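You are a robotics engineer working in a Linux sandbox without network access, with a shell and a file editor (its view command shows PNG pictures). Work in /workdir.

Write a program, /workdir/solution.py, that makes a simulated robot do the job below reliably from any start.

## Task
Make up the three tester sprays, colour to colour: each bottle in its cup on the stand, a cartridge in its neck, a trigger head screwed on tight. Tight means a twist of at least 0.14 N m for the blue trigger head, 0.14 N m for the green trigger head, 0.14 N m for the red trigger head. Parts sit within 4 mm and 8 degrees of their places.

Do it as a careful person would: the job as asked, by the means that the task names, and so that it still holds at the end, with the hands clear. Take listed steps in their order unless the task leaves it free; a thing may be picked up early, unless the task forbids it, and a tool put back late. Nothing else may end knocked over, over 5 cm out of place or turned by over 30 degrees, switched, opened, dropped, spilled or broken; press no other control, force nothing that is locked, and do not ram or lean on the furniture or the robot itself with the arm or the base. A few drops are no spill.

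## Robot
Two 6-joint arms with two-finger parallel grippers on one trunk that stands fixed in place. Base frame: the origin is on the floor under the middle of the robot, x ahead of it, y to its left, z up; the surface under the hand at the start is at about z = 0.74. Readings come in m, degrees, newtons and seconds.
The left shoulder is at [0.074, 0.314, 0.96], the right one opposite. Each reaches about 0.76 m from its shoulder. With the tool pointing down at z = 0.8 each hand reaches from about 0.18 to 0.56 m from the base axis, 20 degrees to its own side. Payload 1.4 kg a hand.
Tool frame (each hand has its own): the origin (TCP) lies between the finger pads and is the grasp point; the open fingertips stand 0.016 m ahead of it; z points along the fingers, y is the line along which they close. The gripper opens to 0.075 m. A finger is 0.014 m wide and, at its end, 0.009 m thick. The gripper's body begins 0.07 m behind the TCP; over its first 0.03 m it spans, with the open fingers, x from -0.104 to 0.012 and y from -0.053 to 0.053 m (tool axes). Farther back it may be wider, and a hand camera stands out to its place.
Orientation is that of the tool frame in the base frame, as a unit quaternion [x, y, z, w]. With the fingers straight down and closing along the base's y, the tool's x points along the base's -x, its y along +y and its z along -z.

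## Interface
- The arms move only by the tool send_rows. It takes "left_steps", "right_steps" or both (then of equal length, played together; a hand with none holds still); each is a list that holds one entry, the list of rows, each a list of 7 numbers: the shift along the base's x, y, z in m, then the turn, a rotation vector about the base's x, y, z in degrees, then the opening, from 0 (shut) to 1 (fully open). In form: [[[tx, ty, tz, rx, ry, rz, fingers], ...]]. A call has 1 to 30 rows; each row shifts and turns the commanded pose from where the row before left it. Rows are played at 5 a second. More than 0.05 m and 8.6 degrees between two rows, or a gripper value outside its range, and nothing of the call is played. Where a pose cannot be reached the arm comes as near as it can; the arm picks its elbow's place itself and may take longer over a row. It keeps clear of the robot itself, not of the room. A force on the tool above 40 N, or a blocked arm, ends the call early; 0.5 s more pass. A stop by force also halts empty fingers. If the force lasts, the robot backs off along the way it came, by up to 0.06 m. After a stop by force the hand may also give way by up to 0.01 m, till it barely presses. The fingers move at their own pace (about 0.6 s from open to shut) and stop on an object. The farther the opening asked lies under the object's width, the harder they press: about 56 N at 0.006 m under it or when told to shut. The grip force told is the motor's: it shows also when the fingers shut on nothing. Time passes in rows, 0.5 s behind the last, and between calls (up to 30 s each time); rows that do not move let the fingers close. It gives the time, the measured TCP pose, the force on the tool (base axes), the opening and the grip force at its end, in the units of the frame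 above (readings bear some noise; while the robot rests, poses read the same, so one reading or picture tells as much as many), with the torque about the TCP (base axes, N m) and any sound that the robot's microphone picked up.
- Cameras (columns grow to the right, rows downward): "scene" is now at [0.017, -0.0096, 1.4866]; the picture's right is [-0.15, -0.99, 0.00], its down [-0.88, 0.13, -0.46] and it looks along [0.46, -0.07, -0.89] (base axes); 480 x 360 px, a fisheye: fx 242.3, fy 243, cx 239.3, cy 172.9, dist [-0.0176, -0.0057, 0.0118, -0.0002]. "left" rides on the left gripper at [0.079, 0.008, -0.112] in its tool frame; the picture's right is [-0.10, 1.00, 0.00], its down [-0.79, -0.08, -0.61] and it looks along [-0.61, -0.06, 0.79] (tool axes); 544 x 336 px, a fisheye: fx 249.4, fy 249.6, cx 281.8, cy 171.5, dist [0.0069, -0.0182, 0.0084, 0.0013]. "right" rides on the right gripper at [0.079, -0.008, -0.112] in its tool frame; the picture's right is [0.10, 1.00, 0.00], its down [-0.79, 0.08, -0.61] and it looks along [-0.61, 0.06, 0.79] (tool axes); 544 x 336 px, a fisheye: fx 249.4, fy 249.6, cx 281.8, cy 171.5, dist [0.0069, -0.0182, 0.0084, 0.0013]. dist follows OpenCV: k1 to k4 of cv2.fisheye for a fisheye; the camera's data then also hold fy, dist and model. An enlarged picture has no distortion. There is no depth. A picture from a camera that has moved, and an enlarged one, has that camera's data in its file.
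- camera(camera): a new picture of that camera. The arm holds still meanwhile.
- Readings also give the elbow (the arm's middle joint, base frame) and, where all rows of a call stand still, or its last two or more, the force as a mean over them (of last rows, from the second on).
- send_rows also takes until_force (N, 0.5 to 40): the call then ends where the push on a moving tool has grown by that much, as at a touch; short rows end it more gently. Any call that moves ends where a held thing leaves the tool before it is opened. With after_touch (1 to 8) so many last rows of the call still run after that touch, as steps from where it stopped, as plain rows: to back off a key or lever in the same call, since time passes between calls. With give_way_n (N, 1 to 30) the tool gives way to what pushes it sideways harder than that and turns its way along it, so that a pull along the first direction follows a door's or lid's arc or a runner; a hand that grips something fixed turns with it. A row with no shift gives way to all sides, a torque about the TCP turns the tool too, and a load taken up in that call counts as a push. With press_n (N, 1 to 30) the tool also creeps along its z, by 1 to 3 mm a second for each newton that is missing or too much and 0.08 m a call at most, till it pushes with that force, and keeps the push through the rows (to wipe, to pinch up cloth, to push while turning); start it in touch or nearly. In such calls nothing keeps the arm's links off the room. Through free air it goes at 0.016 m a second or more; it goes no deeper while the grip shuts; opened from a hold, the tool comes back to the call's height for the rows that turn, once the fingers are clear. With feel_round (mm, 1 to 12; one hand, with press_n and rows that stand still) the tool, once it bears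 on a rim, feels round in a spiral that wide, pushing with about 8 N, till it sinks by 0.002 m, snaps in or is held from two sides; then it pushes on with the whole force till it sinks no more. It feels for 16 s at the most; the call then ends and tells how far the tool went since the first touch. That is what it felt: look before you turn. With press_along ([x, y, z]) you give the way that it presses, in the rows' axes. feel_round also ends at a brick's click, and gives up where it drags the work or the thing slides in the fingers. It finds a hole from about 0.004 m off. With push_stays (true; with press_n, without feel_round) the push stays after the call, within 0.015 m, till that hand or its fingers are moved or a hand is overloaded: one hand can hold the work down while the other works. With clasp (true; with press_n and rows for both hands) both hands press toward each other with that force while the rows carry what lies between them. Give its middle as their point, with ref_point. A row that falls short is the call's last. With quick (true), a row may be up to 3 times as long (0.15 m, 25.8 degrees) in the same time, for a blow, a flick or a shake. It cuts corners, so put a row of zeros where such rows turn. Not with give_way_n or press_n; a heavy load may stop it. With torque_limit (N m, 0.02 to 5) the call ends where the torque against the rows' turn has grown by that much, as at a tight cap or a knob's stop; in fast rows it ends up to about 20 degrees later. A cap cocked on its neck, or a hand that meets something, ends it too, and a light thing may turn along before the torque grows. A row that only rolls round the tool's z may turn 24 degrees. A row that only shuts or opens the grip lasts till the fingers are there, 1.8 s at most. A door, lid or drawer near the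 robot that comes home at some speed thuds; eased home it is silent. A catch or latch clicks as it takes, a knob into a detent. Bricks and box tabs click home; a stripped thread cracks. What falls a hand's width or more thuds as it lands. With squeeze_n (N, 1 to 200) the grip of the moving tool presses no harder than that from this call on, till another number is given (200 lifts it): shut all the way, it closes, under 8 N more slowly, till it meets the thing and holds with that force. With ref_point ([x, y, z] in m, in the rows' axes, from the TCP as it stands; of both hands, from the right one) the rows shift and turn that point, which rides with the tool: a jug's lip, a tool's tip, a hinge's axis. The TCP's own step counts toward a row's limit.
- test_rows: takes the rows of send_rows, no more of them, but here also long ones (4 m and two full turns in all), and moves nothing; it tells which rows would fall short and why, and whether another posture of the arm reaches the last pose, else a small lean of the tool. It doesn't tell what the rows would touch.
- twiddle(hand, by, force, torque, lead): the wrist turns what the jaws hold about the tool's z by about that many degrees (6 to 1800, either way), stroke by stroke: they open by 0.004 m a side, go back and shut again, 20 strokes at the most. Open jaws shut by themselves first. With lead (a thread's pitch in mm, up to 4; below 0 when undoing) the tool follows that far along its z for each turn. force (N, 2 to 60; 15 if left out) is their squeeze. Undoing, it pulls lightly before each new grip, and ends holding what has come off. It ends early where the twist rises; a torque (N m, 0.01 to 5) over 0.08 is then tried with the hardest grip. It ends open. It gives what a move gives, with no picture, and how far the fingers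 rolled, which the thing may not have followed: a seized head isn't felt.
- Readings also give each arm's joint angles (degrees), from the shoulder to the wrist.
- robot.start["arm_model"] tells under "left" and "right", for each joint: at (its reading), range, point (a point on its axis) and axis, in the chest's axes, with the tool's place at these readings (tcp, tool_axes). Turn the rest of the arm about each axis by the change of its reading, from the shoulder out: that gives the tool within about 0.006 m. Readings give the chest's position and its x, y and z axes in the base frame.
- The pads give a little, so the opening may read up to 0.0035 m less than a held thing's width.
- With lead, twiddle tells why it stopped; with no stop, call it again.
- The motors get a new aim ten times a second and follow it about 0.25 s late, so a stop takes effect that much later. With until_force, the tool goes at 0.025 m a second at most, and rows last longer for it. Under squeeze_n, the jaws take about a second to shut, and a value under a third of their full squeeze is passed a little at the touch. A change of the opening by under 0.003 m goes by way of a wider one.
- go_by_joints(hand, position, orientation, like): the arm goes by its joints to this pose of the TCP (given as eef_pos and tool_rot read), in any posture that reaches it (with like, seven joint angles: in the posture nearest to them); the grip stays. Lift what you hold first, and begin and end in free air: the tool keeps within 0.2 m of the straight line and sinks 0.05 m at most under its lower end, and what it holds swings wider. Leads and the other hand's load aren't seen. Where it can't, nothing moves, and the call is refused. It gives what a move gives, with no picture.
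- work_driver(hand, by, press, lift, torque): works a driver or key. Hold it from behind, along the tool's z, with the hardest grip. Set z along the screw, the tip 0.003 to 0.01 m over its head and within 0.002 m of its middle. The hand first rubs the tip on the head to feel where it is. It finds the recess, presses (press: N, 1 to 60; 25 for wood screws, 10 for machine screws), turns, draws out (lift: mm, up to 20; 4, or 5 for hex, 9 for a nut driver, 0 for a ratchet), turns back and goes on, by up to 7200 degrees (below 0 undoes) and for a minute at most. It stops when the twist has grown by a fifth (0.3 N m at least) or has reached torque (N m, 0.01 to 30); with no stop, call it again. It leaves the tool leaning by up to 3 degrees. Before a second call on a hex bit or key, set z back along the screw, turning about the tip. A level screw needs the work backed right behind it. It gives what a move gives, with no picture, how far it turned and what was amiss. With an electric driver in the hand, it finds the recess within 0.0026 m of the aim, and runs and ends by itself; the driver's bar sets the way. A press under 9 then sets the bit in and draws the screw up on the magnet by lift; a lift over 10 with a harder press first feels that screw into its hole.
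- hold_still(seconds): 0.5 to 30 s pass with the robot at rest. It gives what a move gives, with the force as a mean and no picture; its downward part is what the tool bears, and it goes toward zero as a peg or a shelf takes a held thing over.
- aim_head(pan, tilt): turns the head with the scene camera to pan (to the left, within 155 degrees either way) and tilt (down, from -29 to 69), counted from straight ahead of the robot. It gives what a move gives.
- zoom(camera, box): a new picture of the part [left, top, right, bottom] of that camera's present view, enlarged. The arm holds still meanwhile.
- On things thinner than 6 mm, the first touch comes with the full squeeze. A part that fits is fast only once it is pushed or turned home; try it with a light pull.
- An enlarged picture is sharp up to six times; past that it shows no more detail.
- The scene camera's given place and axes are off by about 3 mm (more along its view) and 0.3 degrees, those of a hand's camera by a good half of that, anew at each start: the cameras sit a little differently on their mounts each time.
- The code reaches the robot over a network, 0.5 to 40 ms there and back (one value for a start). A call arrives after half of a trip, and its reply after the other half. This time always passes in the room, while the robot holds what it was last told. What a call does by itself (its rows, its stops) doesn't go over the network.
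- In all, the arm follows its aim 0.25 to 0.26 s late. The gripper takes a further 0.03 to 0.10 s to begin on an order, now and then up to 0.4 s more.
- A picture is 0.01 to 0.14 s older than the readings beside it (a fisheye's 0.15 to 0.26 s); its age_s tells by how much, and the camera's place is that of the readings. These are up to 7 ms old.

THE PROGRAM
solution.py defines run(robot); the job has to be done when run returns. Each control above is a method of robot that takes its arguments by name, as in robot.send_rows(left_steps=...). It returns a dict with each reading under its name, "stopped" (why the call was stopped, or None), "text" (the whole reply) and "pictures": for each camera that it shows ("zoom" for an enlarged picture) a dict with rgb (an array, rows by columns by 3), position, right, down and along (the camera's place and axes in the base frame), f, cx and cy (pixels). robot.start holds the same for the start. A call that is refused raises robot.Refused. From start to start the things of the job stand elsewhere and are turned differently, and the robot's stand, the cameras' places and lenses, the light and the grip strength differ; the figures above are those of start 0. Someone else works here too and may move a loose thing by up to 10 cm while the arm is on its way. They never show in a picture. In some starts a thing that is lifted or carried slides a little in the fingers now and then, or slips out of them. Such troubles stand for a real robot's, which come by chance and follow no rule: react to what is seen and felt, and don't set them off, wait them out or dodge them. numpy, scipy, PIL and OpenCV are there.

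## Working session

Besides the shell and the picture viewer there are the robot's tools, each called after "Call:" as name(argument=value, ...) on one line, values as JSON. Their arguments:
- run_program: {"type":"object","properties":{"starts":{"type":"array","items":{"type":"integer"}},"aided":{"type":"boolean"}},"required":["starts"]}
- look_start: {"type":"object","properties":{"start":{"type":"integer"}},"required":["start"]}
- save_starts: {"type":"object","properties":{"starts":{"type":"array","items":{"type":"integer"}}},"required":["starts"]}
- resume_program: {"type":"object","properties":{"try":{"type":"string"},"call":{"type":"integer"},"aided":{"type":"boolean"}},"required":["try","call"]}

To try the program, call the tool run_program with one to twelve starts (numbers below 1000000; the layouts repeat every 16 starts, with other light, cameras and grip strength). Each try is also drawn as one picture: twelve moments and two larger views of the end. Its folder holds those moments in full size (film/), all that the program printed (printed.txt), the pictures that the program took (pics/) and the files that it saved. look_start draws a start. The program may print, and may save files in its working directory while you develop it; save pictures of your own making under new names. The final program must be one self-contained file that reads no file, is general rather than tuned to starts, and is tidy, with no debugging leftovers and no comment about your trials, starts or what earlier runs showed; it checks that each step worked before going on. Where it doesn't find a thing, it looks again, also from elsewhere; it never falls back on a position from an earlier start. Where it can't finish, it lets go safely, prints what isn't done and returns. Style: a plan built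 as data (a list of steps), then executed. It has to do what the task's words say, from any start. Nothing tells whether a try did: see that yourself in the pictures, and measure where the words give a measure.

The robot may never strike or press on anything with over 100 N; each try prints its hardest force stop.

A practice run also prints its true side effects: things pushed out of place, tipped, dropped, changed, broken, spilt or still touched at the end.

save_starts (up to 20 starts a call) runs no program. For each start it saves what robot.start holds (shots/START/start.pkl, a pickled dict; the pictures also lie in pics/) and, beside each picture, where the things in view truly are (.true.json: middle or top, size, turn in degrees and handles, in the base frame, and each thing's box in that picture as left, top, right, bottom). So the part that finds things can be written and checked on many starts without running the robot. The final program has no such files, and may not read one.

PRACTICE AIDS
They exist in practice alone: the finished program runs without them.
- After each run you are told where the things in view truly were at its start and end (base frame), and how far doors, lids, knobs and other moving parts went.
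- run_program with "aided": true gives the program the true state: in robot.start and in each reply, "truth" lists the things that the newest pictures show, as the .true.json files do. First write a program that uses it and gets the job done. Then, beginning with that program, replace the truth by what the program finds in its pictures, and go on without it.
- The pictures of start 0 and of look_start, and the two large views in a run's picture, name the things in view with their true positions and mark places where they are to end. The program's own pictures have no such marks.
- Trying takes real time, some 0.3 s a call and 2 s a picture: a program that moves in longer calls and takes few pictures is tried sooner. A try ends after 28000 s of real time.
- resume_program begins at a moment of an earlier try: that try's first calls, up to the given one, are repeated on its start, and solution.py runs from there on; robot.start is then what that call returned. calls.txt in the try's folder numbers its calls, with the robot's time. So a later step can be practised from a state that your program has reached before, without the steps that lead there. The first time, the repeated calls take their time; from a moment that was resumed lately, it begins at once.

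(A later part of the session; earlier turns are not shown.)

```bash
cd /workdir/src && wc -l *.py && cat g_job.py
```

```text
   132 a_geom.py
   144 b_shapes.py
    95 c_belief.py
   302 d_vision.py
   108 devkit.py
   299 e_arm.py
     4 ed.py
   158 f_cell.py
   436 g_job.py
   147 h_plan.py
     4 lib.py
   154 mock.py
    22 t_13.py
    13 t_arms.py
    27 t_dbg1.py
    19 t_dead.py
    14 t_dead2.py
    27 t_find.py
    15 t_grips.py
    17 t_head.py
    19 t_label.py
    17 t_lag.py
    18 t_lag2.py
    19 t_lag3.py
    24 t_lag4.py
    10 t_lag5.py
    17 t_log.py
    28 t_merit.py
     6 t_mock.py
     6 t_park.py
    32 t_play.py
    11 t_play2.py
     5 t_real.py
    12 t_replay.py
    21 t_roll.py
    14 t_roll2.py
    13 t_short.py
    22 t_short2.py
    13 t_stroke.py
    22 t_tube.py
    23 t_x.py
    31 t_yaw.py
    16 x_1.py
    27 x_2.py
    26 x_3.py
    76 x_4.py
    25 x_5.py
    22 x_6.py
     5 x_7.py
    33 x_8.py
  2750 total
# ---------------------------------------------------------------- moving about

def station(arm, x, y, heading, tilt):
    """A pose in free air, given for the left arm and mirrored for the right."""
    side = 1 if arm.side == 'left' else -1
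    return Pose(tool_axes(side * heading, tilt), [x, side * y, COUNTER + 0.29])


def aside(arm):
    return station(arm, 0.25, 0.46, 15, 25)


def watch_post(arm, thing):
    """Where an idle hand looks at a thing through its open fingers, out of the way of the working arm's wrist."""
    spots = np.array([station(arm, 0.30 - 0.8 * out, 0.29 + out, 0, 0).p for out in (0, 0.02, 0.04, 0.06)])
    posts = [Pose(tool_axes(bearing(thing.pose.p - spot), 40), spot) for spot in spots]
    apart = np.linalg.norm((spots - thing.pose.p)[:, :2], axis=1)
    return posts[np.argmax(np.minimum(apart, 0.245) - (arm.read_angles(posts)[1] < 2))]


def grasp(part_pose, low, heading, tilt):
    """The tool pose with the fingertips on an upright part's axis and their lowest corner `low` mm up."""
    axes = tool_axes(heading, tilt)
    return Pose(axes, part_pose.apply(mm(z=low - (axes @ [7, 0, 5])[2])) - axes @ mm(z=11))


def tipped(arm, pose, degrees):
    """The fingers lean this much more away from the shoulder, which lets the arm reach farther."""
    return pose.moved(np.r_[0, 0, 0, unit(np.cross(pose.p - arm.shoulder, UP)) * degrees * DEG])


def risen(arm, pose, rise):
    return tipped(arm, pose.raised(rise), 6)


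def top_of(bodies):
    return corners_of(bodies)[:, 2].max()


def ease(arm, options, obstacles, opening):
    """For each list of poses, how freely the arm takes them: its least room in degrees or clearance in mm."""
    poses = [pose for option in options for pose in option]
    room = np.minimum(arm.read_angles(poses)[1], arm.clearance(poses, obstacles, opening))
    return room.reshape(len(options), -1).min(1)


def detours(arm, start, goal):
    """Ways from one pose to another, as lists of the poses between: straight, over the top, then ever wider ones."""
    yield []
    top = max(start.p[2], goal.p[2])
    for height in (top, top + 0.03):
        yield [Pose(pose.R, [*pose.p[:2], height]) for pose in (start, goal)]
    random, way = np.random.default_rng(0), [start] + start.line_to(goal, 10, 3)
    for width in np.linspace(0.4, 1.3, 120):
        route = []
        for share in (random.uniform(0, 0.35), random.uniform(0.65, 1)):
            pose = way[round(share * (len(way) - 1))].moved(width * random.uniform(mm(-110, -50, 0), mm(20, 50, 110)))
            route.append(pose.turned(random.uniform(0, 0.6) * (bearing(pose.p - arm.shoulder) - pose.heading), pose.p))
        yield route


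def travel(cell, arm, goal):
    """Goes to `goal` by a short way that keeps the hand, and what it holds, clear of other things."""
    obstacles = [body for body in cell.things if not body.rides_on(arm)] + [arm.other]
    start, balls, best = arm.aimed, hand_balls(arm.opening), (-np.inf, None)
    if arm.held:
        corners = np.concatenate([solid.corners[::5] for solid in arm.held.solids])
        balls = np.r_[balls, np.c_[arm.held.local.apply(corners), np.zeros(len(corners))]]
    for tried, route in enumerate(detours(arm, start, goal)):
        poses = [start] + [pose for a, b in zip([start] + route, route + [goal]) for pose in a.line_to(b, 14)]
        room = arm.read_angles(poses)[1]
        margin = 5 * (room.min() - min(3, room[0], room[-1]))
        if margin > best[0]:
            clearance = arm.clearance(poses, obstacles, balls=balls)
            from_ends = [np.linalg.norm([pose.p - end.p for pose in poses], axis=1) / MM for end in (start, goal)]
            wanted = np.minimum(np.minimum(clearance[0] + from_ends[0] / 5, clearance[-1] + from_ends[1] / 5), 18)
            best = max(best, (min(margin, (clearance - wanted).min()), route), key=lambda option: option[0])
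        if best[0] > -1 - tried / 30:
            break
    note('route', tried, round(best[0])) if tried > 2 else 0  # DEV
    if best[0] < -10:
        raise Trouble(f'the {arm.side} arm finds no free way to {goal.p.round(3)}')
    arm.line(*best[1], goal)


def stand_by(cell, arm, thing):
    """Puts an idle hand where it watches a thing."""
    post, arm.opening = watch_post(arm, thing), FULL_GAP
    if np.abs(post.minus(arm.aimed) / spread(10, 6)).max() > 1:
        travel(cell, arm, post)


def close_up(cell, eye, *points):
    """An enlarged picture that takes in these points."""
    low, high = np.min(points, 0), np.max(points, 0)
    return cell.shoot(eye, (low + high) / 2, np.linalg.norm(high - low) / MM / 2 + 35)


def back_off(cell, arm):
    """Lifts a hand, and what it holds, straight up from among the things, as far as the arm reaches."""
    lowest = corners_of(cell.riders(arm) + [arm])[:, 2].min()
    way = [arm.aimed.raised(z) for z in np.arange(0, np.clip(COUNTER + 0.24 - lowest, MM, 0.14) / MM, 10)]
    way = way[1:np.r_[arm.read_angles(way)[1] > 1, False].argmin()]
    if way:
        arm.follow(way, free=False)


# ---------------------------------------------------------------- carrying parts

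# In mm. low, width, opening: where the fingertips hold the part, its width there and the gap to take it with.
# lift: the way out of its store. tip: its lower end. seat: its height on the holder. depth: how far it sinks
# there from the first touch. slack: how exactly it has to be lined up. drop: how much of the way it may be
# left to slide by itself. rise: the hand's way off it.
Kind = namedtuple('Kind', 'low width opening lift tip holder seat depth slack drop rise')
KINDS = {
    'bottle': Kind(118.5, 25.3, 52, 45, 0, 'cup', 0, CUP_RIM, 1.6, 9, 45),
    'cartridge': Kind(43.0, 23.2, 50, 40, 0, 'bottle', BOTTLE_TOP - FLANGE, FLANGE, 0.9, 13, 45),
    'head': Kind(5.0, 34.7, 52, 112, -TUBE, 'bottle', THREAD_TOP, 119, 1.5, 7, 78),
}
STRAIGHT_LIFT = 42.0
HOVER = 7.0
SLIDE = 4.0  # degrees that a part may tilt in the fingers and still be placed


def holder_of(cell, part):
    return cell.parts[KINDS[part.kind].holder, part.colour]


def seat_of(cell, part):
    return holder_of(cell, part).pose @ Pose(p=mm(z=KINDS[part.kind].seat))


def sunk(part):
    """How high (mm) a part belongs on its holder, as far as it has been screwed on."""
    return KINDS[part.kind].seat - min(part.screwed, THREAD_TURN) * THREAD_PITCH / 360


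def safe_height(cell, part):
    """How far (mm) over its seat a part clears everything on the stand."""
    others = [body for body in cell.riders(cell.fixtures['stand']) if body is not part]
    return (top_of(others) - seat_of(cell, part).p[2]) / MM - KINDS[part.kind].tip + 16


def lifted(arm, part, heading, tilt, height):
    """The tool `height` mm over its hold on a part. High over a head it swings toward the arm, for more reach."""
    swing = np.clip(bearing(part.pose.p - arm.shoulder) - heading, -18, 18) * (part.kind == 'head')
    share = np.interp(height, [STRAIGHT_LIFT, KINDS['head'].lift], [0, 1])
    return grasp(part.pose, KINDS[part.kind].low, heading + swing * share, tilt).raised(height)


def merit(arm, options, obstacles, opening, heading):
    """For each list of poses: its ease, up to a point, less a little for facing away from `heading`."""
    facing = np.array([option[0].heading for option in options])
    return np.minimum(ease(arm, options, obstacles, opening), 18) - 0.03 * np.abs(facing - heading)


def placing_merit(cell, arm, part, holds):
    """How well a hand sets a part on its seat with each of these tool poses; a head is to be turned on from there."""
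    others = [body for body in cell.things if body is not part and not body.rides_on(holder_of(cell, part))]
    heading = bearing(seat_of(cell, part).p - arm.shoulder) + 50 * (part.kind == 'head')
    over = safe_height(cell, part)
    return merit(arm, [[hold, hold.raised(over)] for hold in holds], others, KINDS[part.kind].opening, heading)


def choose_grip(cell, part):
    """The arm, heading and tilt for taking a part that leave the most room, also for placing it."""
    kind, seat, best = KINDS[part.kind], seat_of(cell, part), (-3.0,)
    others = [body for body in cell.things if body not in (part, part.anchor)]
    taking = placing = np.arange(-100.0, 101, 10)
    askew = 0
    if part.kind == 'bottle':
        placing = taking + wrap(seat.yaw - part.pose.yaw, 180)
    if part.kind == 'head':
        askew = np.tile([-14, -9, 0, 9, 14], 2)
        taking = wrap(part.pose.yaw + askew + np.repeat([0, 180], 5))
    for arm, tilt in itertools.product(cell.arms.values(), range(25, 61, 5)):
        takes = [[lifted(arm, part, heading, tilt, kind.lift * share) for share in (0, 0.4, 1)] for heading in taking]
        take = merit(arm, takes, others, kind.opening, bearing(part.pose.p - arm.shoulder))
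        place = np.minimum(*(placing_merit(cell, arm, part, [grasp(seat, kind.low, heading, held) for heading in placing])
                             for held in (tilt, tilt - SLIDE)))
        place = place if part.kind == 'bottle' else place.max()
        worth = np.minimum(take, place) + 0.1 * (take + place) + 0.08 * (60 - tilt) - 1.5 * (np.abs(askew) > 10)
        if worth.max() > best[0]:
            best = worth.max(), arm, taking[worth.argmax()], tilt
    if len(best) == 1:
        raise Trouble(f'neither hand gets at the {part.name}')
    note('grip', part.name, best[1].side, np.array([best[0], *best[2:]]))  # DEV
    return best[1:]


def choose_yaw(cell, arm):
    """How the held part is best turned on its seat."""
    part, seat = arm.held, seat_of(cell, arm.held)
    yaws = seat.yaw + np.arange(0, 360, 180 if part.kind == 'bottle' else 10)
    return yaws[placing_merit(cell, arm, part, [upright(seat.p, yaw) @ part.local.inv() for yaw in yaws]).argmax()]


def close_on(arm, part, goal, width):
    """Shuts the fingers on a part, if they have come down around it."""
    note('at grip', arm.pose.minus(goal) / spread(1, 1))  # DEV
    if arm.pose.p[2] - goal.p[2] > 9 * MM:
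        raise Trouble(f'the fingers do not get down around the {part.name}')
    gap = arm.grip(0)
    note('gap', round(gap, 1), arm.pose.minus(goal) / spread(1, 1), arm.reply[arm.side + '_grasp_force'], vs_truth(part))  # DEV
    if abs(gap - width) > 3.5:
        raise Trouble(f'the {part.name} is not in the fingers')


def draw_out(arm, stages):
    """Lifts the held part through these poses, correcting its course at each; where it binds, it begins again."""
    bottom = arm.aimed
    for _ in range(3):
        behind = 0.0
        for pose in stages:
            arm.line(pose, stride=10, free=False)
            behind += (pose.p[2] - arm.pose.p[2]) / MM
            note('lift', round((pose.p[2] - bottom.p[2]) / MM / 10), arm.pose.minus(pose) / spread(1, 1), 'behind %.0f' % behind)  # DEV
            if behind > 20:
                break
            arm.accept()
        else:
            return
        arm.trim[:] = 0
        arm.line(bottom, stride=10, free=False)
    raise Trouble(f'the {arm.held.name} sticks fast')


def take(cell, arm, part, heading, tilt):
    kind, store = KINDS[part.kind], part.anchor
    above = (top_of([part]) - part.pose.p[2]) / MM + 18 - kind.low
    arm.opening = kind.opening
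    for _ in range(3):
        over = lifted(arm, part, heading, tilt, above)
        if np.linalg.norm(over.p - arm.aimed.p) < 7 * MM:
            break
        travel(cell, arm, over)
        predicted = arm.pose.inv() @ part.pose  # DEV
        cell.confirm([cell.shoot(arm.eye)], [store, part])
        note('part moved by', (arm.pose.inv() @ part.pose).minus(predicted) / spread(1, 1), vs_truth(part))  # DEV
    arm.line(*(lifted(arm, part, heading, tilt, height) for height in (above - 4, min(above - 6, STRAIGHT_LIFT), 10)), stride=12)
    predicted = arm.pose.inv() @ part.pose  # DEV
    cell.confirm([cell.shoot(arm.eye)], [part])
    note('part moved by', (arm.pose.inv() @ part.pose).minus(predicted) / spread(1, 1), vs_truth(part))  # DEV
    lift = kind.depth + HOVER if store is holder_of(cell, part) else kind.lift
    heights = [height for height in (0, 7, 22, STRAIGHT_LIFT) if height < lift - 12] + [lift]
    goal, *stages = (lifted(arm, part, heading, tilt, height) for height in heights)
    arm.accept()
    arm.line(goal.raised(1.5), stride=5)
    arm.creep(goal, np.zeros(3), 1.5)
    if np.linalg.norm(arm.pose.p - goal.p) > 2.5 * MM:
        arm.home_in(goal, goal.p, 1.5)
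    close_on(arm, part, goal, kind.width)
    local = arm.pose.inv() @ part.pose
    local = Pose(rot([np.arcsin(local.R[1, 2]) * np.sign(local.R[2, 2]), 0, 0]) @ local.R, local.p * [1, 0, 1])
    cell.belief.put(part, arm, local, spread((1.5, 0.4, 1.5), (1, 2, 1)), np.zeros(3))
    cell.belief.spin(part, 5)
    cell.loosen(store, 0.2)
    draw_out(arm, stages)


def watch_held(cell, arm):
    """Sees how the held part lies in the fingers and over its holder, with the cameras of both hands."""
    part, holder = arm.held, holder_of(cell, arm.held)
    predicted = part.local  # DEV
    cell.loosen(part, 0.07)
    views = [cell.shoot(arm.eye), close_up(cell, arm.other.eye, arm.pose.p, holder.pose.p + mm(z=KINDS[part.kind].seat / 2))]
    cell.confirm(views, [cell.fixtures['stand'], part], [part])
    note('slid', part.local.minus(predicted) / spread(1, 1), 'gap %.1f' % arm.gap, vs_truth(part))  # DEV


def line_up(cell, arm):
    """Brings the held part upright and exactly over its seat."""
    part, kind = arm.held, KINDS[arm.held.kind]
    yaw, tip = choose_yaw(cell, arm), mm(z=kind.tip)

    def over_seat(height):
        seat = seat_of(cell, part)
        return upright(seat.p, yaw + wrap(seat.yaw - yaw, 180) * (part.kind == 'bottle')).raised(height)

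    travel(cell, arm, over_seat(safe_height(cell, part)) @ part.local.inv())
    stand_by(cell, arm.other, holder_of(cell, part))
    watch_held(cell, arm)
    for _ in range(4):
        goal = over_seat(kind.depth + HOVER)
        arm.home_in(goal @ part.local.inv(), goal.apply(tip), 0.7 * kind.slack)
        watch_held(cell, arm)
        miss = part.pose.apply(tip) - over_seat(kind.depth + HOVER).apply(tip)
        doubt = cell.belief.doubt(part, holder_of(cell, part), part.pose.apply(tip))[1]  # DEV
        note('miss', miss / MM, 'lean %.1f' % part.pose.lean, 'sd', np.sqrt(np.diag(doubt))[:3] / MM)  # DEV
        askew = abs(wrap(part.pose.yaw - seat_of(cell, part).yaw, 180)) * (part.kind == 'bottle')
        if np.linalg.norm(miss[:2]) < kind.slack * MM and part.pose.lean < 1.5 and askew < 2.5:
            break


def over_holder(cell, arm, height):
    """The tool straight over or under its aim, with the held part `height` mm over its seat."""
    part = arm.held
    return arm.aimed.raised(height - ((arm.aimed @ part.local).p - seat_of(cell, part).p)[2] / MM)


def sink(cell, arm, height, short):
    """Lowers the held part to `height`, twisting it where it catches; tells whether it got within `short` mm."""
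    goal = over_holder(cell, arm, height)
    for twist in (0, 7, -7, 0):
        arm.line(goal.turned(twist, arm.held.pose.p), stride=8, free=False)
        note('sink', height, arm.pose.minus(goal) / spread(1, 1), arm.reply[arm.side + '_force'], vs_truth(arm.held))  # DEV
        if arm.pose.p[2] - goal.p[2] < short * MM:
            return True
    return False


def let_go(arm, opening, rise):
    arm.grip(opening)
    arm.line(risen(arm, arm.aimed, rise), stride=14)


def inspect(cell, arm, part):
    """Looks at a part on the stand with the cameras of both hands."""
    holder = holder_of(cell, part)
    top = [*part.pose.p[:2], top_of([part])]
    views = [cell.shoot(arm.eye), close_up(cell, arm.other.eye, top, holder.pose.p + mm(z=KINDS[part.kind].seat / 2))]
    cell.confirm(views, [part], [part])
    note('seen', part.local.p / MM, 'lean %.1f' % part.local.lean, 'yaw %.1f' % part.local.yaw, vs_truth(part))  # DEV


def is_seated(cell, part):
    off = part.local.p / MM - [0, 0, sunk(part)]
    return part.anchor is holder_of(cell, part) and np.abs(off).max() < 3 and part.local.lean < 4


def transfer(cell, part):
    """Takes a part from where it stands, unless it is in a hand already, and sets it into its holder."""
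    kind, holder = KINDS[part.kind], holder_of(cell, part)
    if not isinstance(part.anchor, Arm):
        arm, *grip = choose_grip(cell, part)
        if part.pose.p[1] * arm.shoulder[1] < 0:
            travel(cell, arm.other, aside(arm.other))
        else:
            stand_by(cell, arm.other, holder)
        take(cell, arm, part, *grip)
    arm = part.anchor
    for _ in range(3):
        line_up(cell, arm)
        if sink(cell, arm, kind.depth - 14, 7) and sink(cell, arm, -1.5, kind.drop):
            break
        arm.line(over_holder(cell, arm, kind.depth + 15), stride=8, free=False)
        cell.loosen(part, 0.5)
    else:
        raise Trouble(f'the {part.name} does not go into the {holder.name}')
    cell.belief.put(part, holder, upright(mm(z=kind.seat), part.pose.yaw - holder.pose.yaw), spread((0.7, 0.7, 3), (1, 1, 2)))
    if part.kind == 'head':
        stroke(cell, arm, part, stroke_length(cell, arm, part, arm.aimed, kind.rise))
    let_go(arm, kind.opening, kind.rise)
    inspect(cell, arm, part)


# ---------------------------------------------------------------- screwing

BODY_GRIP = 47.0
BODY_WIDTH = 23.0
BODY_OPENING = 50.0
BODY_RISE = 34.0
TIGHT_TWIST = 0.3  # beyond the joints' friction: the 0.14 N m that are asked for, and a margin


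def stroke_length(cell, arm, head, start, rise, margin=1.5):
    """How many degrees the hand can turn clockwise about a head from this pose, and still rise off it."""
    others = [body for body in cell.things if not body.rides_on(holder_of(cell, head))]
    turns = [start.turned(-angle, head.pose.p) for angle in range(0, 190, 5)]
    free = ease(arm, [[pose, risen(arm, pose, rise)] for pose in turns], others, BODY_OPENING) > margin
    return 5.0 * max(np.r_[free, False].argmin() - 1, 0)


def stroke(cell, arm, head, length):
    """Turns the gripped head clockwise by that many degrees, or till it is tight; slowly where it may come tight."""
    start, first = arm.aimed, arm.pose.heading
    quick = np.clip(THREAD_TURN - 50 - head.screwed, 0, length)
    angles = np.r_[np.arange(7, quick, 7), np.arange(quick + 2.5, length, 2.5), length]
    poses = [start.turned(-angle, head.pose.p).raised(-1.5 - angle * THREAD_PITCH / 360) for angle in angles]
    head.stops = head.stops + 1 if arm.follow(poses, free=False, torque_limit=TIGHT_TWIST) else 0
    turned = first - arm.pose.heading
    head.screwed += turned
    head.local = head.local.turned(-turned, head.local.p).raised(-turned * THREAD_PITCH / 360)
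    note('turned %.0f of %.0f, all %.0f' % (turned, length, head.screwed), head.stops, arm.pose.minus(arm.aimed)[:3] / MM, arm.reply[arm.side + '_force'], arm.twist_felt)  # DEV
    cell.belief.loosen(head, spread((0.2, 0.2, 0.8), (0.3, 0.3, 4)))
    cell.belief.loosen(head.anchor, spread((0.5, 0.5, 0.05), (0.4, 0.4, 3)))


def body_grasp(arm, head, heading, tilt, lean):
    """The fingers on the flanks of a head, facing along it as near to `heading` as that allows."""
    flush = heading + wrap(head.pose.yaw - heading, 180)
    return tipped(arm, grasp(upright(head.pose.p), BODY_GRIP, flush, tilt), lean)


def choose_stroke(cell, head, last):
    """The arm, and the heading, tilt and lean of its grip, for a long stroke. Steep fingers feel the twist best."""
    best = (-np.inf,)
    for arm, tilt, lean in itertools.product(cell.arms.values(), range(8, 60, 10), (0, 4)):
        start = body_grasp(arm, head, bearing(head.pose.p - arm.shoulder) + 30, tilt, lean)
        length = stroke_length(cell, arm, head, start, BODY_RISE, 3.5)
        final = head.screwed + length > THREAD_TURN - 20
        worth = min(length, max(THREAD_TURN + 50 - head.screwed, 50)) * (1 - 0.15 * lean) * (1 + 0.15 * (arm is last))
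        worth -= 0.05 * abs(tilt - 25) + 2 * final * max(tilt - 38, 0)
        if length > 0 and worth > best[0]:
            best = worth, arm, start.heading, tilt, lean
    if len(best) == 1:
        raise Trouble(f'neither hand can turn the {head.name}')
    return best[1:]


def is_tight(cell, head):
    """The twist was felt with the thread run out, or else felt again and again with the head seen low."""
    run_out = head.stops >= 1 and head.screwed > THREAD_TURN - 40
    low = head.stops >= 3 and head.local.p[2] / MM < THREAD_TOP - 3.5
    return is_seated(cell, head) and (run_out or low)


def tighten(cell, head):
    """Screws a head down stroke by stroke, with whichever hand can turn it the farthest."""
    arm = cell.arms['right']
    for _ in range(14):
        arm, *grip = choose_stroke(cell, head, arm)
        note('stroke', arm.side, np.round(grip), 'done', round(head.screwed))  # DEV
        stand_by(cell, arm.other, head)
        arm.opening = BODY_OPENING
        travel(cell, arm, risen(arm, body_grasp(arm, head, *grip), BODY_RISE))
        cell.confirm([cell.shoot(arm.eye)], [cell.fixtures['stand'], head], [head])
        note('head', head.local.p / MM, 'yaw %.1f' % head.local.yaw, vs_truth(head))  # DEV
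        goal = body_grasp(arm, head, *grip)
        arm.line(risen(arm, goal, BODY_RISE - 6), goal.raised(1), stride=12)
        close_on(arm, head, goal, BODY_WIDTH)
        stroke(cell, arm, head, stroke_length(cell, arm, head, arm.aimed, BODY_RISE))
        let_go(arm, BODY_OPENING, BODY_RISE)
        if is_tight(cell, head):
            break
    inspect(cell, arm, head)
```

```bash
cd /workdir/src && cat e_arm.py
```

```text
# ---------------------------------------------------------------- the arms

BACKLASH = np.array([0.15, 0.07, 0.0, 0.18, 0.17, 0.24])
JOINT_LAG = np.array([[-0.55, -1.87, -1.45, -1.53, -1.22, -1.14], [0.58, 1.52, 0.85, 1.48, 1.37, 1.24]])
LAG_PER_LOAD = np.array([0, 0.07, 0, 0, 0, 0])
JOINT_PLAY = np.array([0.3, 0.15, 0.15, 0.25, 0.3, 0.3])
RUN_UP = np.array([0.6, 1, 1, 1, 1, 1])
JOINTS = np.arange(6)
FULL_GAP = 75.0


class Chain:
    """One arm's six joints on the chest, from the robot's own description. Angles are rows of six, in degrees."""

    def __init__(self, model):
        self.moving = [k for k, (low, high) in enumerate(model['range']) if high > low]
        self.at, self.limits = np.array(model['at'])[self.moving], np.array(model['range'])[self.moving].T
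        self.points, self.axes = np.array(model['point'])[self.moving], unit(np.array(model['axis'])[self.moving])
        self.tool = Pose(Rotation.from_matrix(np.array(model['tool_axes']).T).as_matrix(), model['tcp'])

    def forward(self, angles):
        """For each row of angles: the tool's axes and position, and a point and the axis of each joint."""
        turns = rot((self.axes * ((angles - self.at) * DEG)[..., None]).reshape(-1, 3)).reshape(-1, 6, 3, 3)
        R, p = np.tile(np.eye(3), (len(turns), 1, 1)), np.zeros((len(turns), 3))
        points, axes = np.zeros((2, len(turns), 6, 3))
        for k in JOINTS:
            points[:, k], axes[:, k] = R @ self.points[k] + p, R @ self.axes[k]
            R = R @ turns[:, k]
            p = points[:, k] - R @ self.points[k]
        return R @ self.tool.R, R @ self.tool.p + p, points, axes

    def pose(self, angles):
        R, p, _, _ = self.forward(angles)
        return Pose(R[0], p[0])

    def jacobian(self, angles):
        R, p, points, axes = self.forward(angles)
        return R, p, np.concatenate([np.cross(axes, p[:, None] - points), axes], 2).transpose(0, 2, 1) * DEG

    def sag(self, angles):
        """The torque of the arm's own weight at each joint, in N m."""
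        R, p, points, axes = self.forward(angles)
        centres = [points[:, 1:3].mean(1), points[:, 2:4].mean(1), points[:, 4], p + R @ mm(-40, 0, -100)]
        torque = np.zeros((len(p), 6))
        for centre, mass, last in zip(centres, (1.4, 1.0, 0.8, 0.7), (2, 3, 4, 6)):
            torque[:, :last] += np.sum(np.cross(centre[:, None] - points, -9.81 * mass * UP) * axes, 2)[:, :last]
        return torque.reshape(np.shape(angles))

    def inverse(self, goals, seed=None):
        """Joint angles for each tool pose, and whether they reach it."""
        goal_R, goal_p = np.array([goal.R for goal in goals]), np.array([goal.p for goal in goals])
        angles = np.tile([0.0, 15, 95, 35, 90, 0] if seed is None else seed, (len(goals), 1))
        weight = np.array([1, 1, 1, 0.15, 0.15, 0.15])
        for _ in range(40):
            R, p, jacobian = self.jacobian(angles)
            miss = np.c_[goal_p - p, rotvec(goal_R @ R.transpose(0, 2, 1))] * weight
            if np.abs(miss).max() < 1e-6:
                break
            jacobian = jacobian * weight[:, None]
            across = jacobian.transpose(0, 2, 1)
            step = np.linalg.solve(across @ jacobian + 1e-9 * np.eye(6), across @ miss[..., None])[..., 0]
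            angles = angles + step / np.maximum(1, np.abs(step).max(1, keepdims=True) / 15)
            angles = np.clip(angles, self.limits[0] - [0, 0, 0, 30, 0, 30], self.limits[1] + [0, 0, 0, 30, 0, 30])
        return angles, np.abs(miss).max(1) < 1e-4

    def room(self, angles):
        """How many degrees the joints are from their limits and the elbow from being straight or folded."""
        low, high = self.limits.copy()
        low[1], low[2], high[2], low[4], high[4] = -42, 32, 165, 12, 168
        return np.minimum(angles - low, high - angles).min(-1)


class Arm(Body):
    """An arm as a Body: its pose is where the tool truly is.

    `angles` are the read ones less the gears' backlash. They trail the commanded ones by the lag of
    friction, and differ from the true ones by an offset, by sagging and by passing play.
    """

    def __init__(self, robot, side, belief):
        self.robot, self.side, self.belief = robot, side, belief
        self.chain = Chain(robot.start['arm_model'][side])
        self.chest = Pose(p=np.round(robot.start['chest position'], 3))
        foot = belief.add(Body(side + ' foot', local=self.chest), spread(12, 0.3))
        super().__init__(side, anchor=foot)
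        belief.add(self, np.r_[np.full(6, 2.5), [0.01, 0.15, 0.15, 0.6, 0.6, 0.6], JOINT_PLAY])
        self.errors, self.way, self.lag = np.zeros((3, 6)), np.ones(6), JOINT_LAG.copy()
        self.start_from(robot.start)
        self.opening = self.gap
        picture = robot.start['pictures'][side]
        self.mount = (self.chest @ self.chain.tool).inv() @ camera_pose(picture)
        self.eye = belief.add(Body(side, local=self.mount, anchor=self), spread(1.5, 0.2))
        self.shoulder, self.other = self.chest.apply(self.chain.points[0]), None

    @property
    def held(self):
        return next((body for body in self.belief.bodies if body.anchor is self and body is not self.eye), None)

    def twist(self):
        _, p, jacobian = self.chain.jacobian(self.true_angles(self.angles))
        foot = self.anchor.pose
        twist = lever(-foot.apply(p[0])) @ block_diag(foot.R, foot.R) @ jacobian[0]
        return np.c_[twist, twist * self.chain.sag(self.angles), twist]

    @property
    def state(self):
        return self.errors

    @state.setter
    def state(self, errors):
        self.errors = errors
        self.local = self.chain.pose(self.true_angles(self.angles))

    def nudge(self, step):
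        self.state = self.errors + step.reshape(3, 6)

    def loosen(self, degrees):
        """The joints may have shifted in their play by so much."""
        self.belief.cov[self.slots[12:], self.slots[12:]] += degrees ** 2

    def true_angles(self, angles):
        return angles + self.errors[0] + self.errors[1] * self.chain.sag(angles) + self.errors[2]

    def read_angles(self, poses):
        """The angles to be read when the tool is truly at each pose, and the room that they leave."""
        to_foot = self.anchor.pose.inv()
        true, reached = self.chain.inverse([to_foot @ pose for pose in poses])
        angles = 2 * true - self.true_angles(true)
        angles += true - self.true_angles(angles)
        return angles, np.where(reached, self.chain.room(angles), -90.0)

    @property
    def aimed(self):
        """Where the tool was last sent."""
        return self.anchor.pose @ self.chain.pose(self.true_angles(self.aim))

    @property
    def ways(self):
        """Picks, from a table with a row for each way, what belongs to each joint's present way."""
        return (self.way > 0) * 1, JOINTS

    @property
    def lead(self):
        """How far each joint has to be commanded ahead to go on in its present way."""
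        return self.lag[self.ways] * (1 + LAG_PER_LOAD * (self.chain.sag(self.aim) - 8))

    def take_reading(self, reply):
        self.reply = reply
        self.twist_felt = reply[self.side + '_ft_torque'][2]  # DEV
        angles = np.array(reply[self.side + '_joint angles'])[self.chain.moving]
        _, p, jacobian = self.chain.jacobian(angles)
        miss = reply[self.side + '_eef_pos'] - self.chest.p - p[0]
        self.angles = angles + np.linalg.lstsq(jacobian[0, :3], miss, rcond=None)[0] - BACKLASH * self.way
        self.gap = reply[self.side + '_finger_gap'] / MM
        self.solids, self.state = hand_shape(self.gap), self.errors

    def start_from(self, reply):
        """At the start and after a stop of either arm, the commanded pose is the measured one."""
        self.take_reading(reply)
        self.aim = self.turning = self.angles
        self.sent = self.angles + BACKLASH * self.way
        self.trim, self.run, self.adrift = np.zeros((2, 6)), np.zeros(6), False

    def rebase(self):
        """Commands the arm to just where it is read to be, so that later rows count from a known pose."""
        self.start_from(self.reply)
        pose = self.chest @ self.chain.pose(self.sent)
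        self.adrift = True
        with suppress(self.robot.Refused):
            self.take_reading(self.robot.go_by_joints(
                hand=self.side, position=pose.p.tolist(), orientation=Rotation.from_matrix(pose.R).as_quat().tolist()))
            self.adrift = False

    def take_picture_reading(self, picture):
        tool = self.chest.inv() @ camera_pose(picture) @ self.mount.inv()
        self.angles = self.chain.inverse([tool], self.angles)[0][0] - BACKLASH * self.way
        self.state = self.errors

    def rows_for(self, path):
        """Rows that lead the joints through these angles, each commanded ahead by its lag.

        Joints that turn back at the outset get a row to take up their lag before any joint moves.
        """
        commands = []
        for angles in path:
            onward = (angles - self.turning) * self.way > -0.12
            self.way = np.where(onward, self.way, -self.way)
            if not commands and not onward.all():
                commands.append(self.aim + self.lead + self.trim[self.ways])
            self.turning = self.way * np.maximum(self.turning * self.way, angles * self.way)
            self.run = onward * self.run + np.abs(angles - self.aim)
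            self.trim *= np.exp(-np.abs(angles - self.aim) / 15)
            self.aim = angles
            commands.append(angles + self.lead + self.trim[self.ways])
        poses = [self.chain.pose(self.sent)]
        for self.sent in np.clip(commands, *(self.chain.limits + [[0.3], [-0.3]])):
            poses += poses[-1].line_to(self.chain.pose(self.sent), 48, 8.2)
        return [b.minus(a) / np.repeat([1, DEG], 3) for a, b in zip(poses, poses[1:])]

    def send(self, rows, **limits):
        """Plays the rows and a rest. Tells whether one of the `limits` ended them; any other stop is Trouble."""
        rows = [[*map(float, row), float(np.clip(self.opening / FULL_GAP, 0, 1))] for row in [*rows, np.zeros(6)]]
        for first in range(0, len(rows), 30):
            reply = self.robot.send_rows(**{self.side + '_steps': [rows[first:first + 30]]}, **limits)
            self.take_reading(reply)
            if reply['stopped']:
                self.start_from(reply)
                self.other.start_from(reply)
                if limits and 'torque' in reply['stopped']:
                    return True
                raise Trouble(f"the {self.side} arm {reply['stopped']}")
            if any('out of reach' in name for name in reply):
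                self.rebase()
                if len(rows) > 1:
                    raise Trouble(f'the {self.side} arm falls short of its way')
        return False

    def plan(self, poses):
        keep = np.exp(-np.abs(self.read_angles(poses[-1:])[0][0] - self.aim) / 25)
        self.belief.fade(self.slots[12:], keep, JOINT_PLAY)
        self.state = self.errors * [np.ones(6), np.ones(6), keep]
        path, room = self.read_angles(poses)
        if room.min() < min(0, self.chain.room(self.aim) - 1):
            raise Trouble(f'the {self.side} arm cannot reach {poses[room.argmin()].p.round(3)}')
        return path

    def follow(self, poses, free=True, **limits):
        """Goes through these poses. A `free` move meets nothing, and so tells the lags of the joints."""
        before = self.angles
        ended = self.send(self.rows_for(self.plan(poses)), **limits)
        miss = self.pose.minus(poses[-1]) / spread(1, 1)  # DEV
        note('far', miss) if free and np.abs(miss / np.repeat([10, 2], 3)).max() > 1 else 0  # DEV
        if free and np.abs(self.pose.minus(poses[-1]) / spread(25, 4.5)).max() > 1:
            self.rebase()
            raise Trouble(f'the {self.side} arm is held back')
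        if free and self.adrift:
            self.rebase()
            return ended
        sliding = free & (self.run > 1.5) & ((self.angles - before) * self.way > 0.5)
        self.lag[self.ways] += 0.15 * sliding * np.clip(self.sent - self.angles - self.lead, -0.5, 0.5)
        self.lag = np.clip(self.lag, JOINT_LAG - 0.8, JOINT_LAG + 0.8)
        return ended

    def line(self, *goals, stride=30, free=True):
        """Goes straight through these poses."""
        starts = (self.aimed,) + goals
        self.follow([pose for a, b in zip(starts, goals) for pose in a.line_to(b, stride)], free)

    def home_in(self, goal, point, within):
        """Comes down to rest at `goal`, exact to `within` mm at a point that rides with the tool.

        A run-up takes up each joint's friction and play; from then on the joints only creep onward.
        """
        *path, angles = self.plan(self.aimed.line_to(goal, 20))
        change = self.read_angles([goal.raised(-10)])[0][0] - angles
        way = np.where(np.abs(change) > 0.3, np.sign(change), self.way)
        if path or np.any(way != self.way) or ((self.angles - angles) * way / RUN_UP).max() > 0.5:
            run_up = change + way * np.maximum(RUN_UP - np.abs(change), 0)
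            self.send(self.rows_for(path + [angles - run_up * share for share in (1, 1, 0.6, 0.3, 0.1)]))
        self.creep(goal, goal.inv().apply(point), within)

    def creep(self, goal, point, within):
        """Nears `goal` by small steps in which no joint turns back; `point` is in the tool's frame."""
        scale = spread((0.25, 0.25, 0.8), 0.5)
        for _ in range(4):
            miss = lever(self.pose.R @ point) @ goal.minus(self.pose)
            note('     creep', miss / spread(1, 1))  # DEV
            effect = lever(self.pose.apply(point)) @ self.twist()[:, :6] * self.way
            step = nnls(np.r_[effect / scale[:, None], np.eye(6)], np.r_[miss / scale, np.zeros(6)])[0]
            size, gain = np.linalg.norm(np.array([miss, effect @ step]) * [1, 1, 0.3, 0.015, 0.015, 0.015], axis=1) / MM
            if size < within or gain < within / 3:
                break
            self.accept()
            self.send(self.rows_for([self.angles + 0.9 * step * self.way]))
        self.accept()

    def accept(self):
        """Takes the present rest as the aim, so that the next step starts from it."""
        self.trim[self.ways] = np.clip(self.sent - self.angles - self.lead, -1.5, 1.5)
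        self.aim = self.turning = self.angles

    def grip(self, opening):
        """Moves the fingers to this gap in mm and tells the gap that they reach."""
        self.opening = opening
        self.send([])
        return self.gap

    def clearance(self, poses, obstacles, opening=None, balls=None):
        """For each tool pose, how far the hand (or these balls in its frame) keeps from the obstacles, in mm."""
        balls = hand_balls(self.opening if opening is None else opening) if balls is None else balls
        centres = np.array([pose.apply(balls[:, :3]) for pose in poses])
        distance = centres[..., 2] - COUNTER
        for body in obstacles:
            local = body.pose.inv().apply(centres)
            for solid in body.solids:
                distance = np.minimum(distance, solid.distance(local))
        return (distance - balls[:, 3]).min(1) / MM
```

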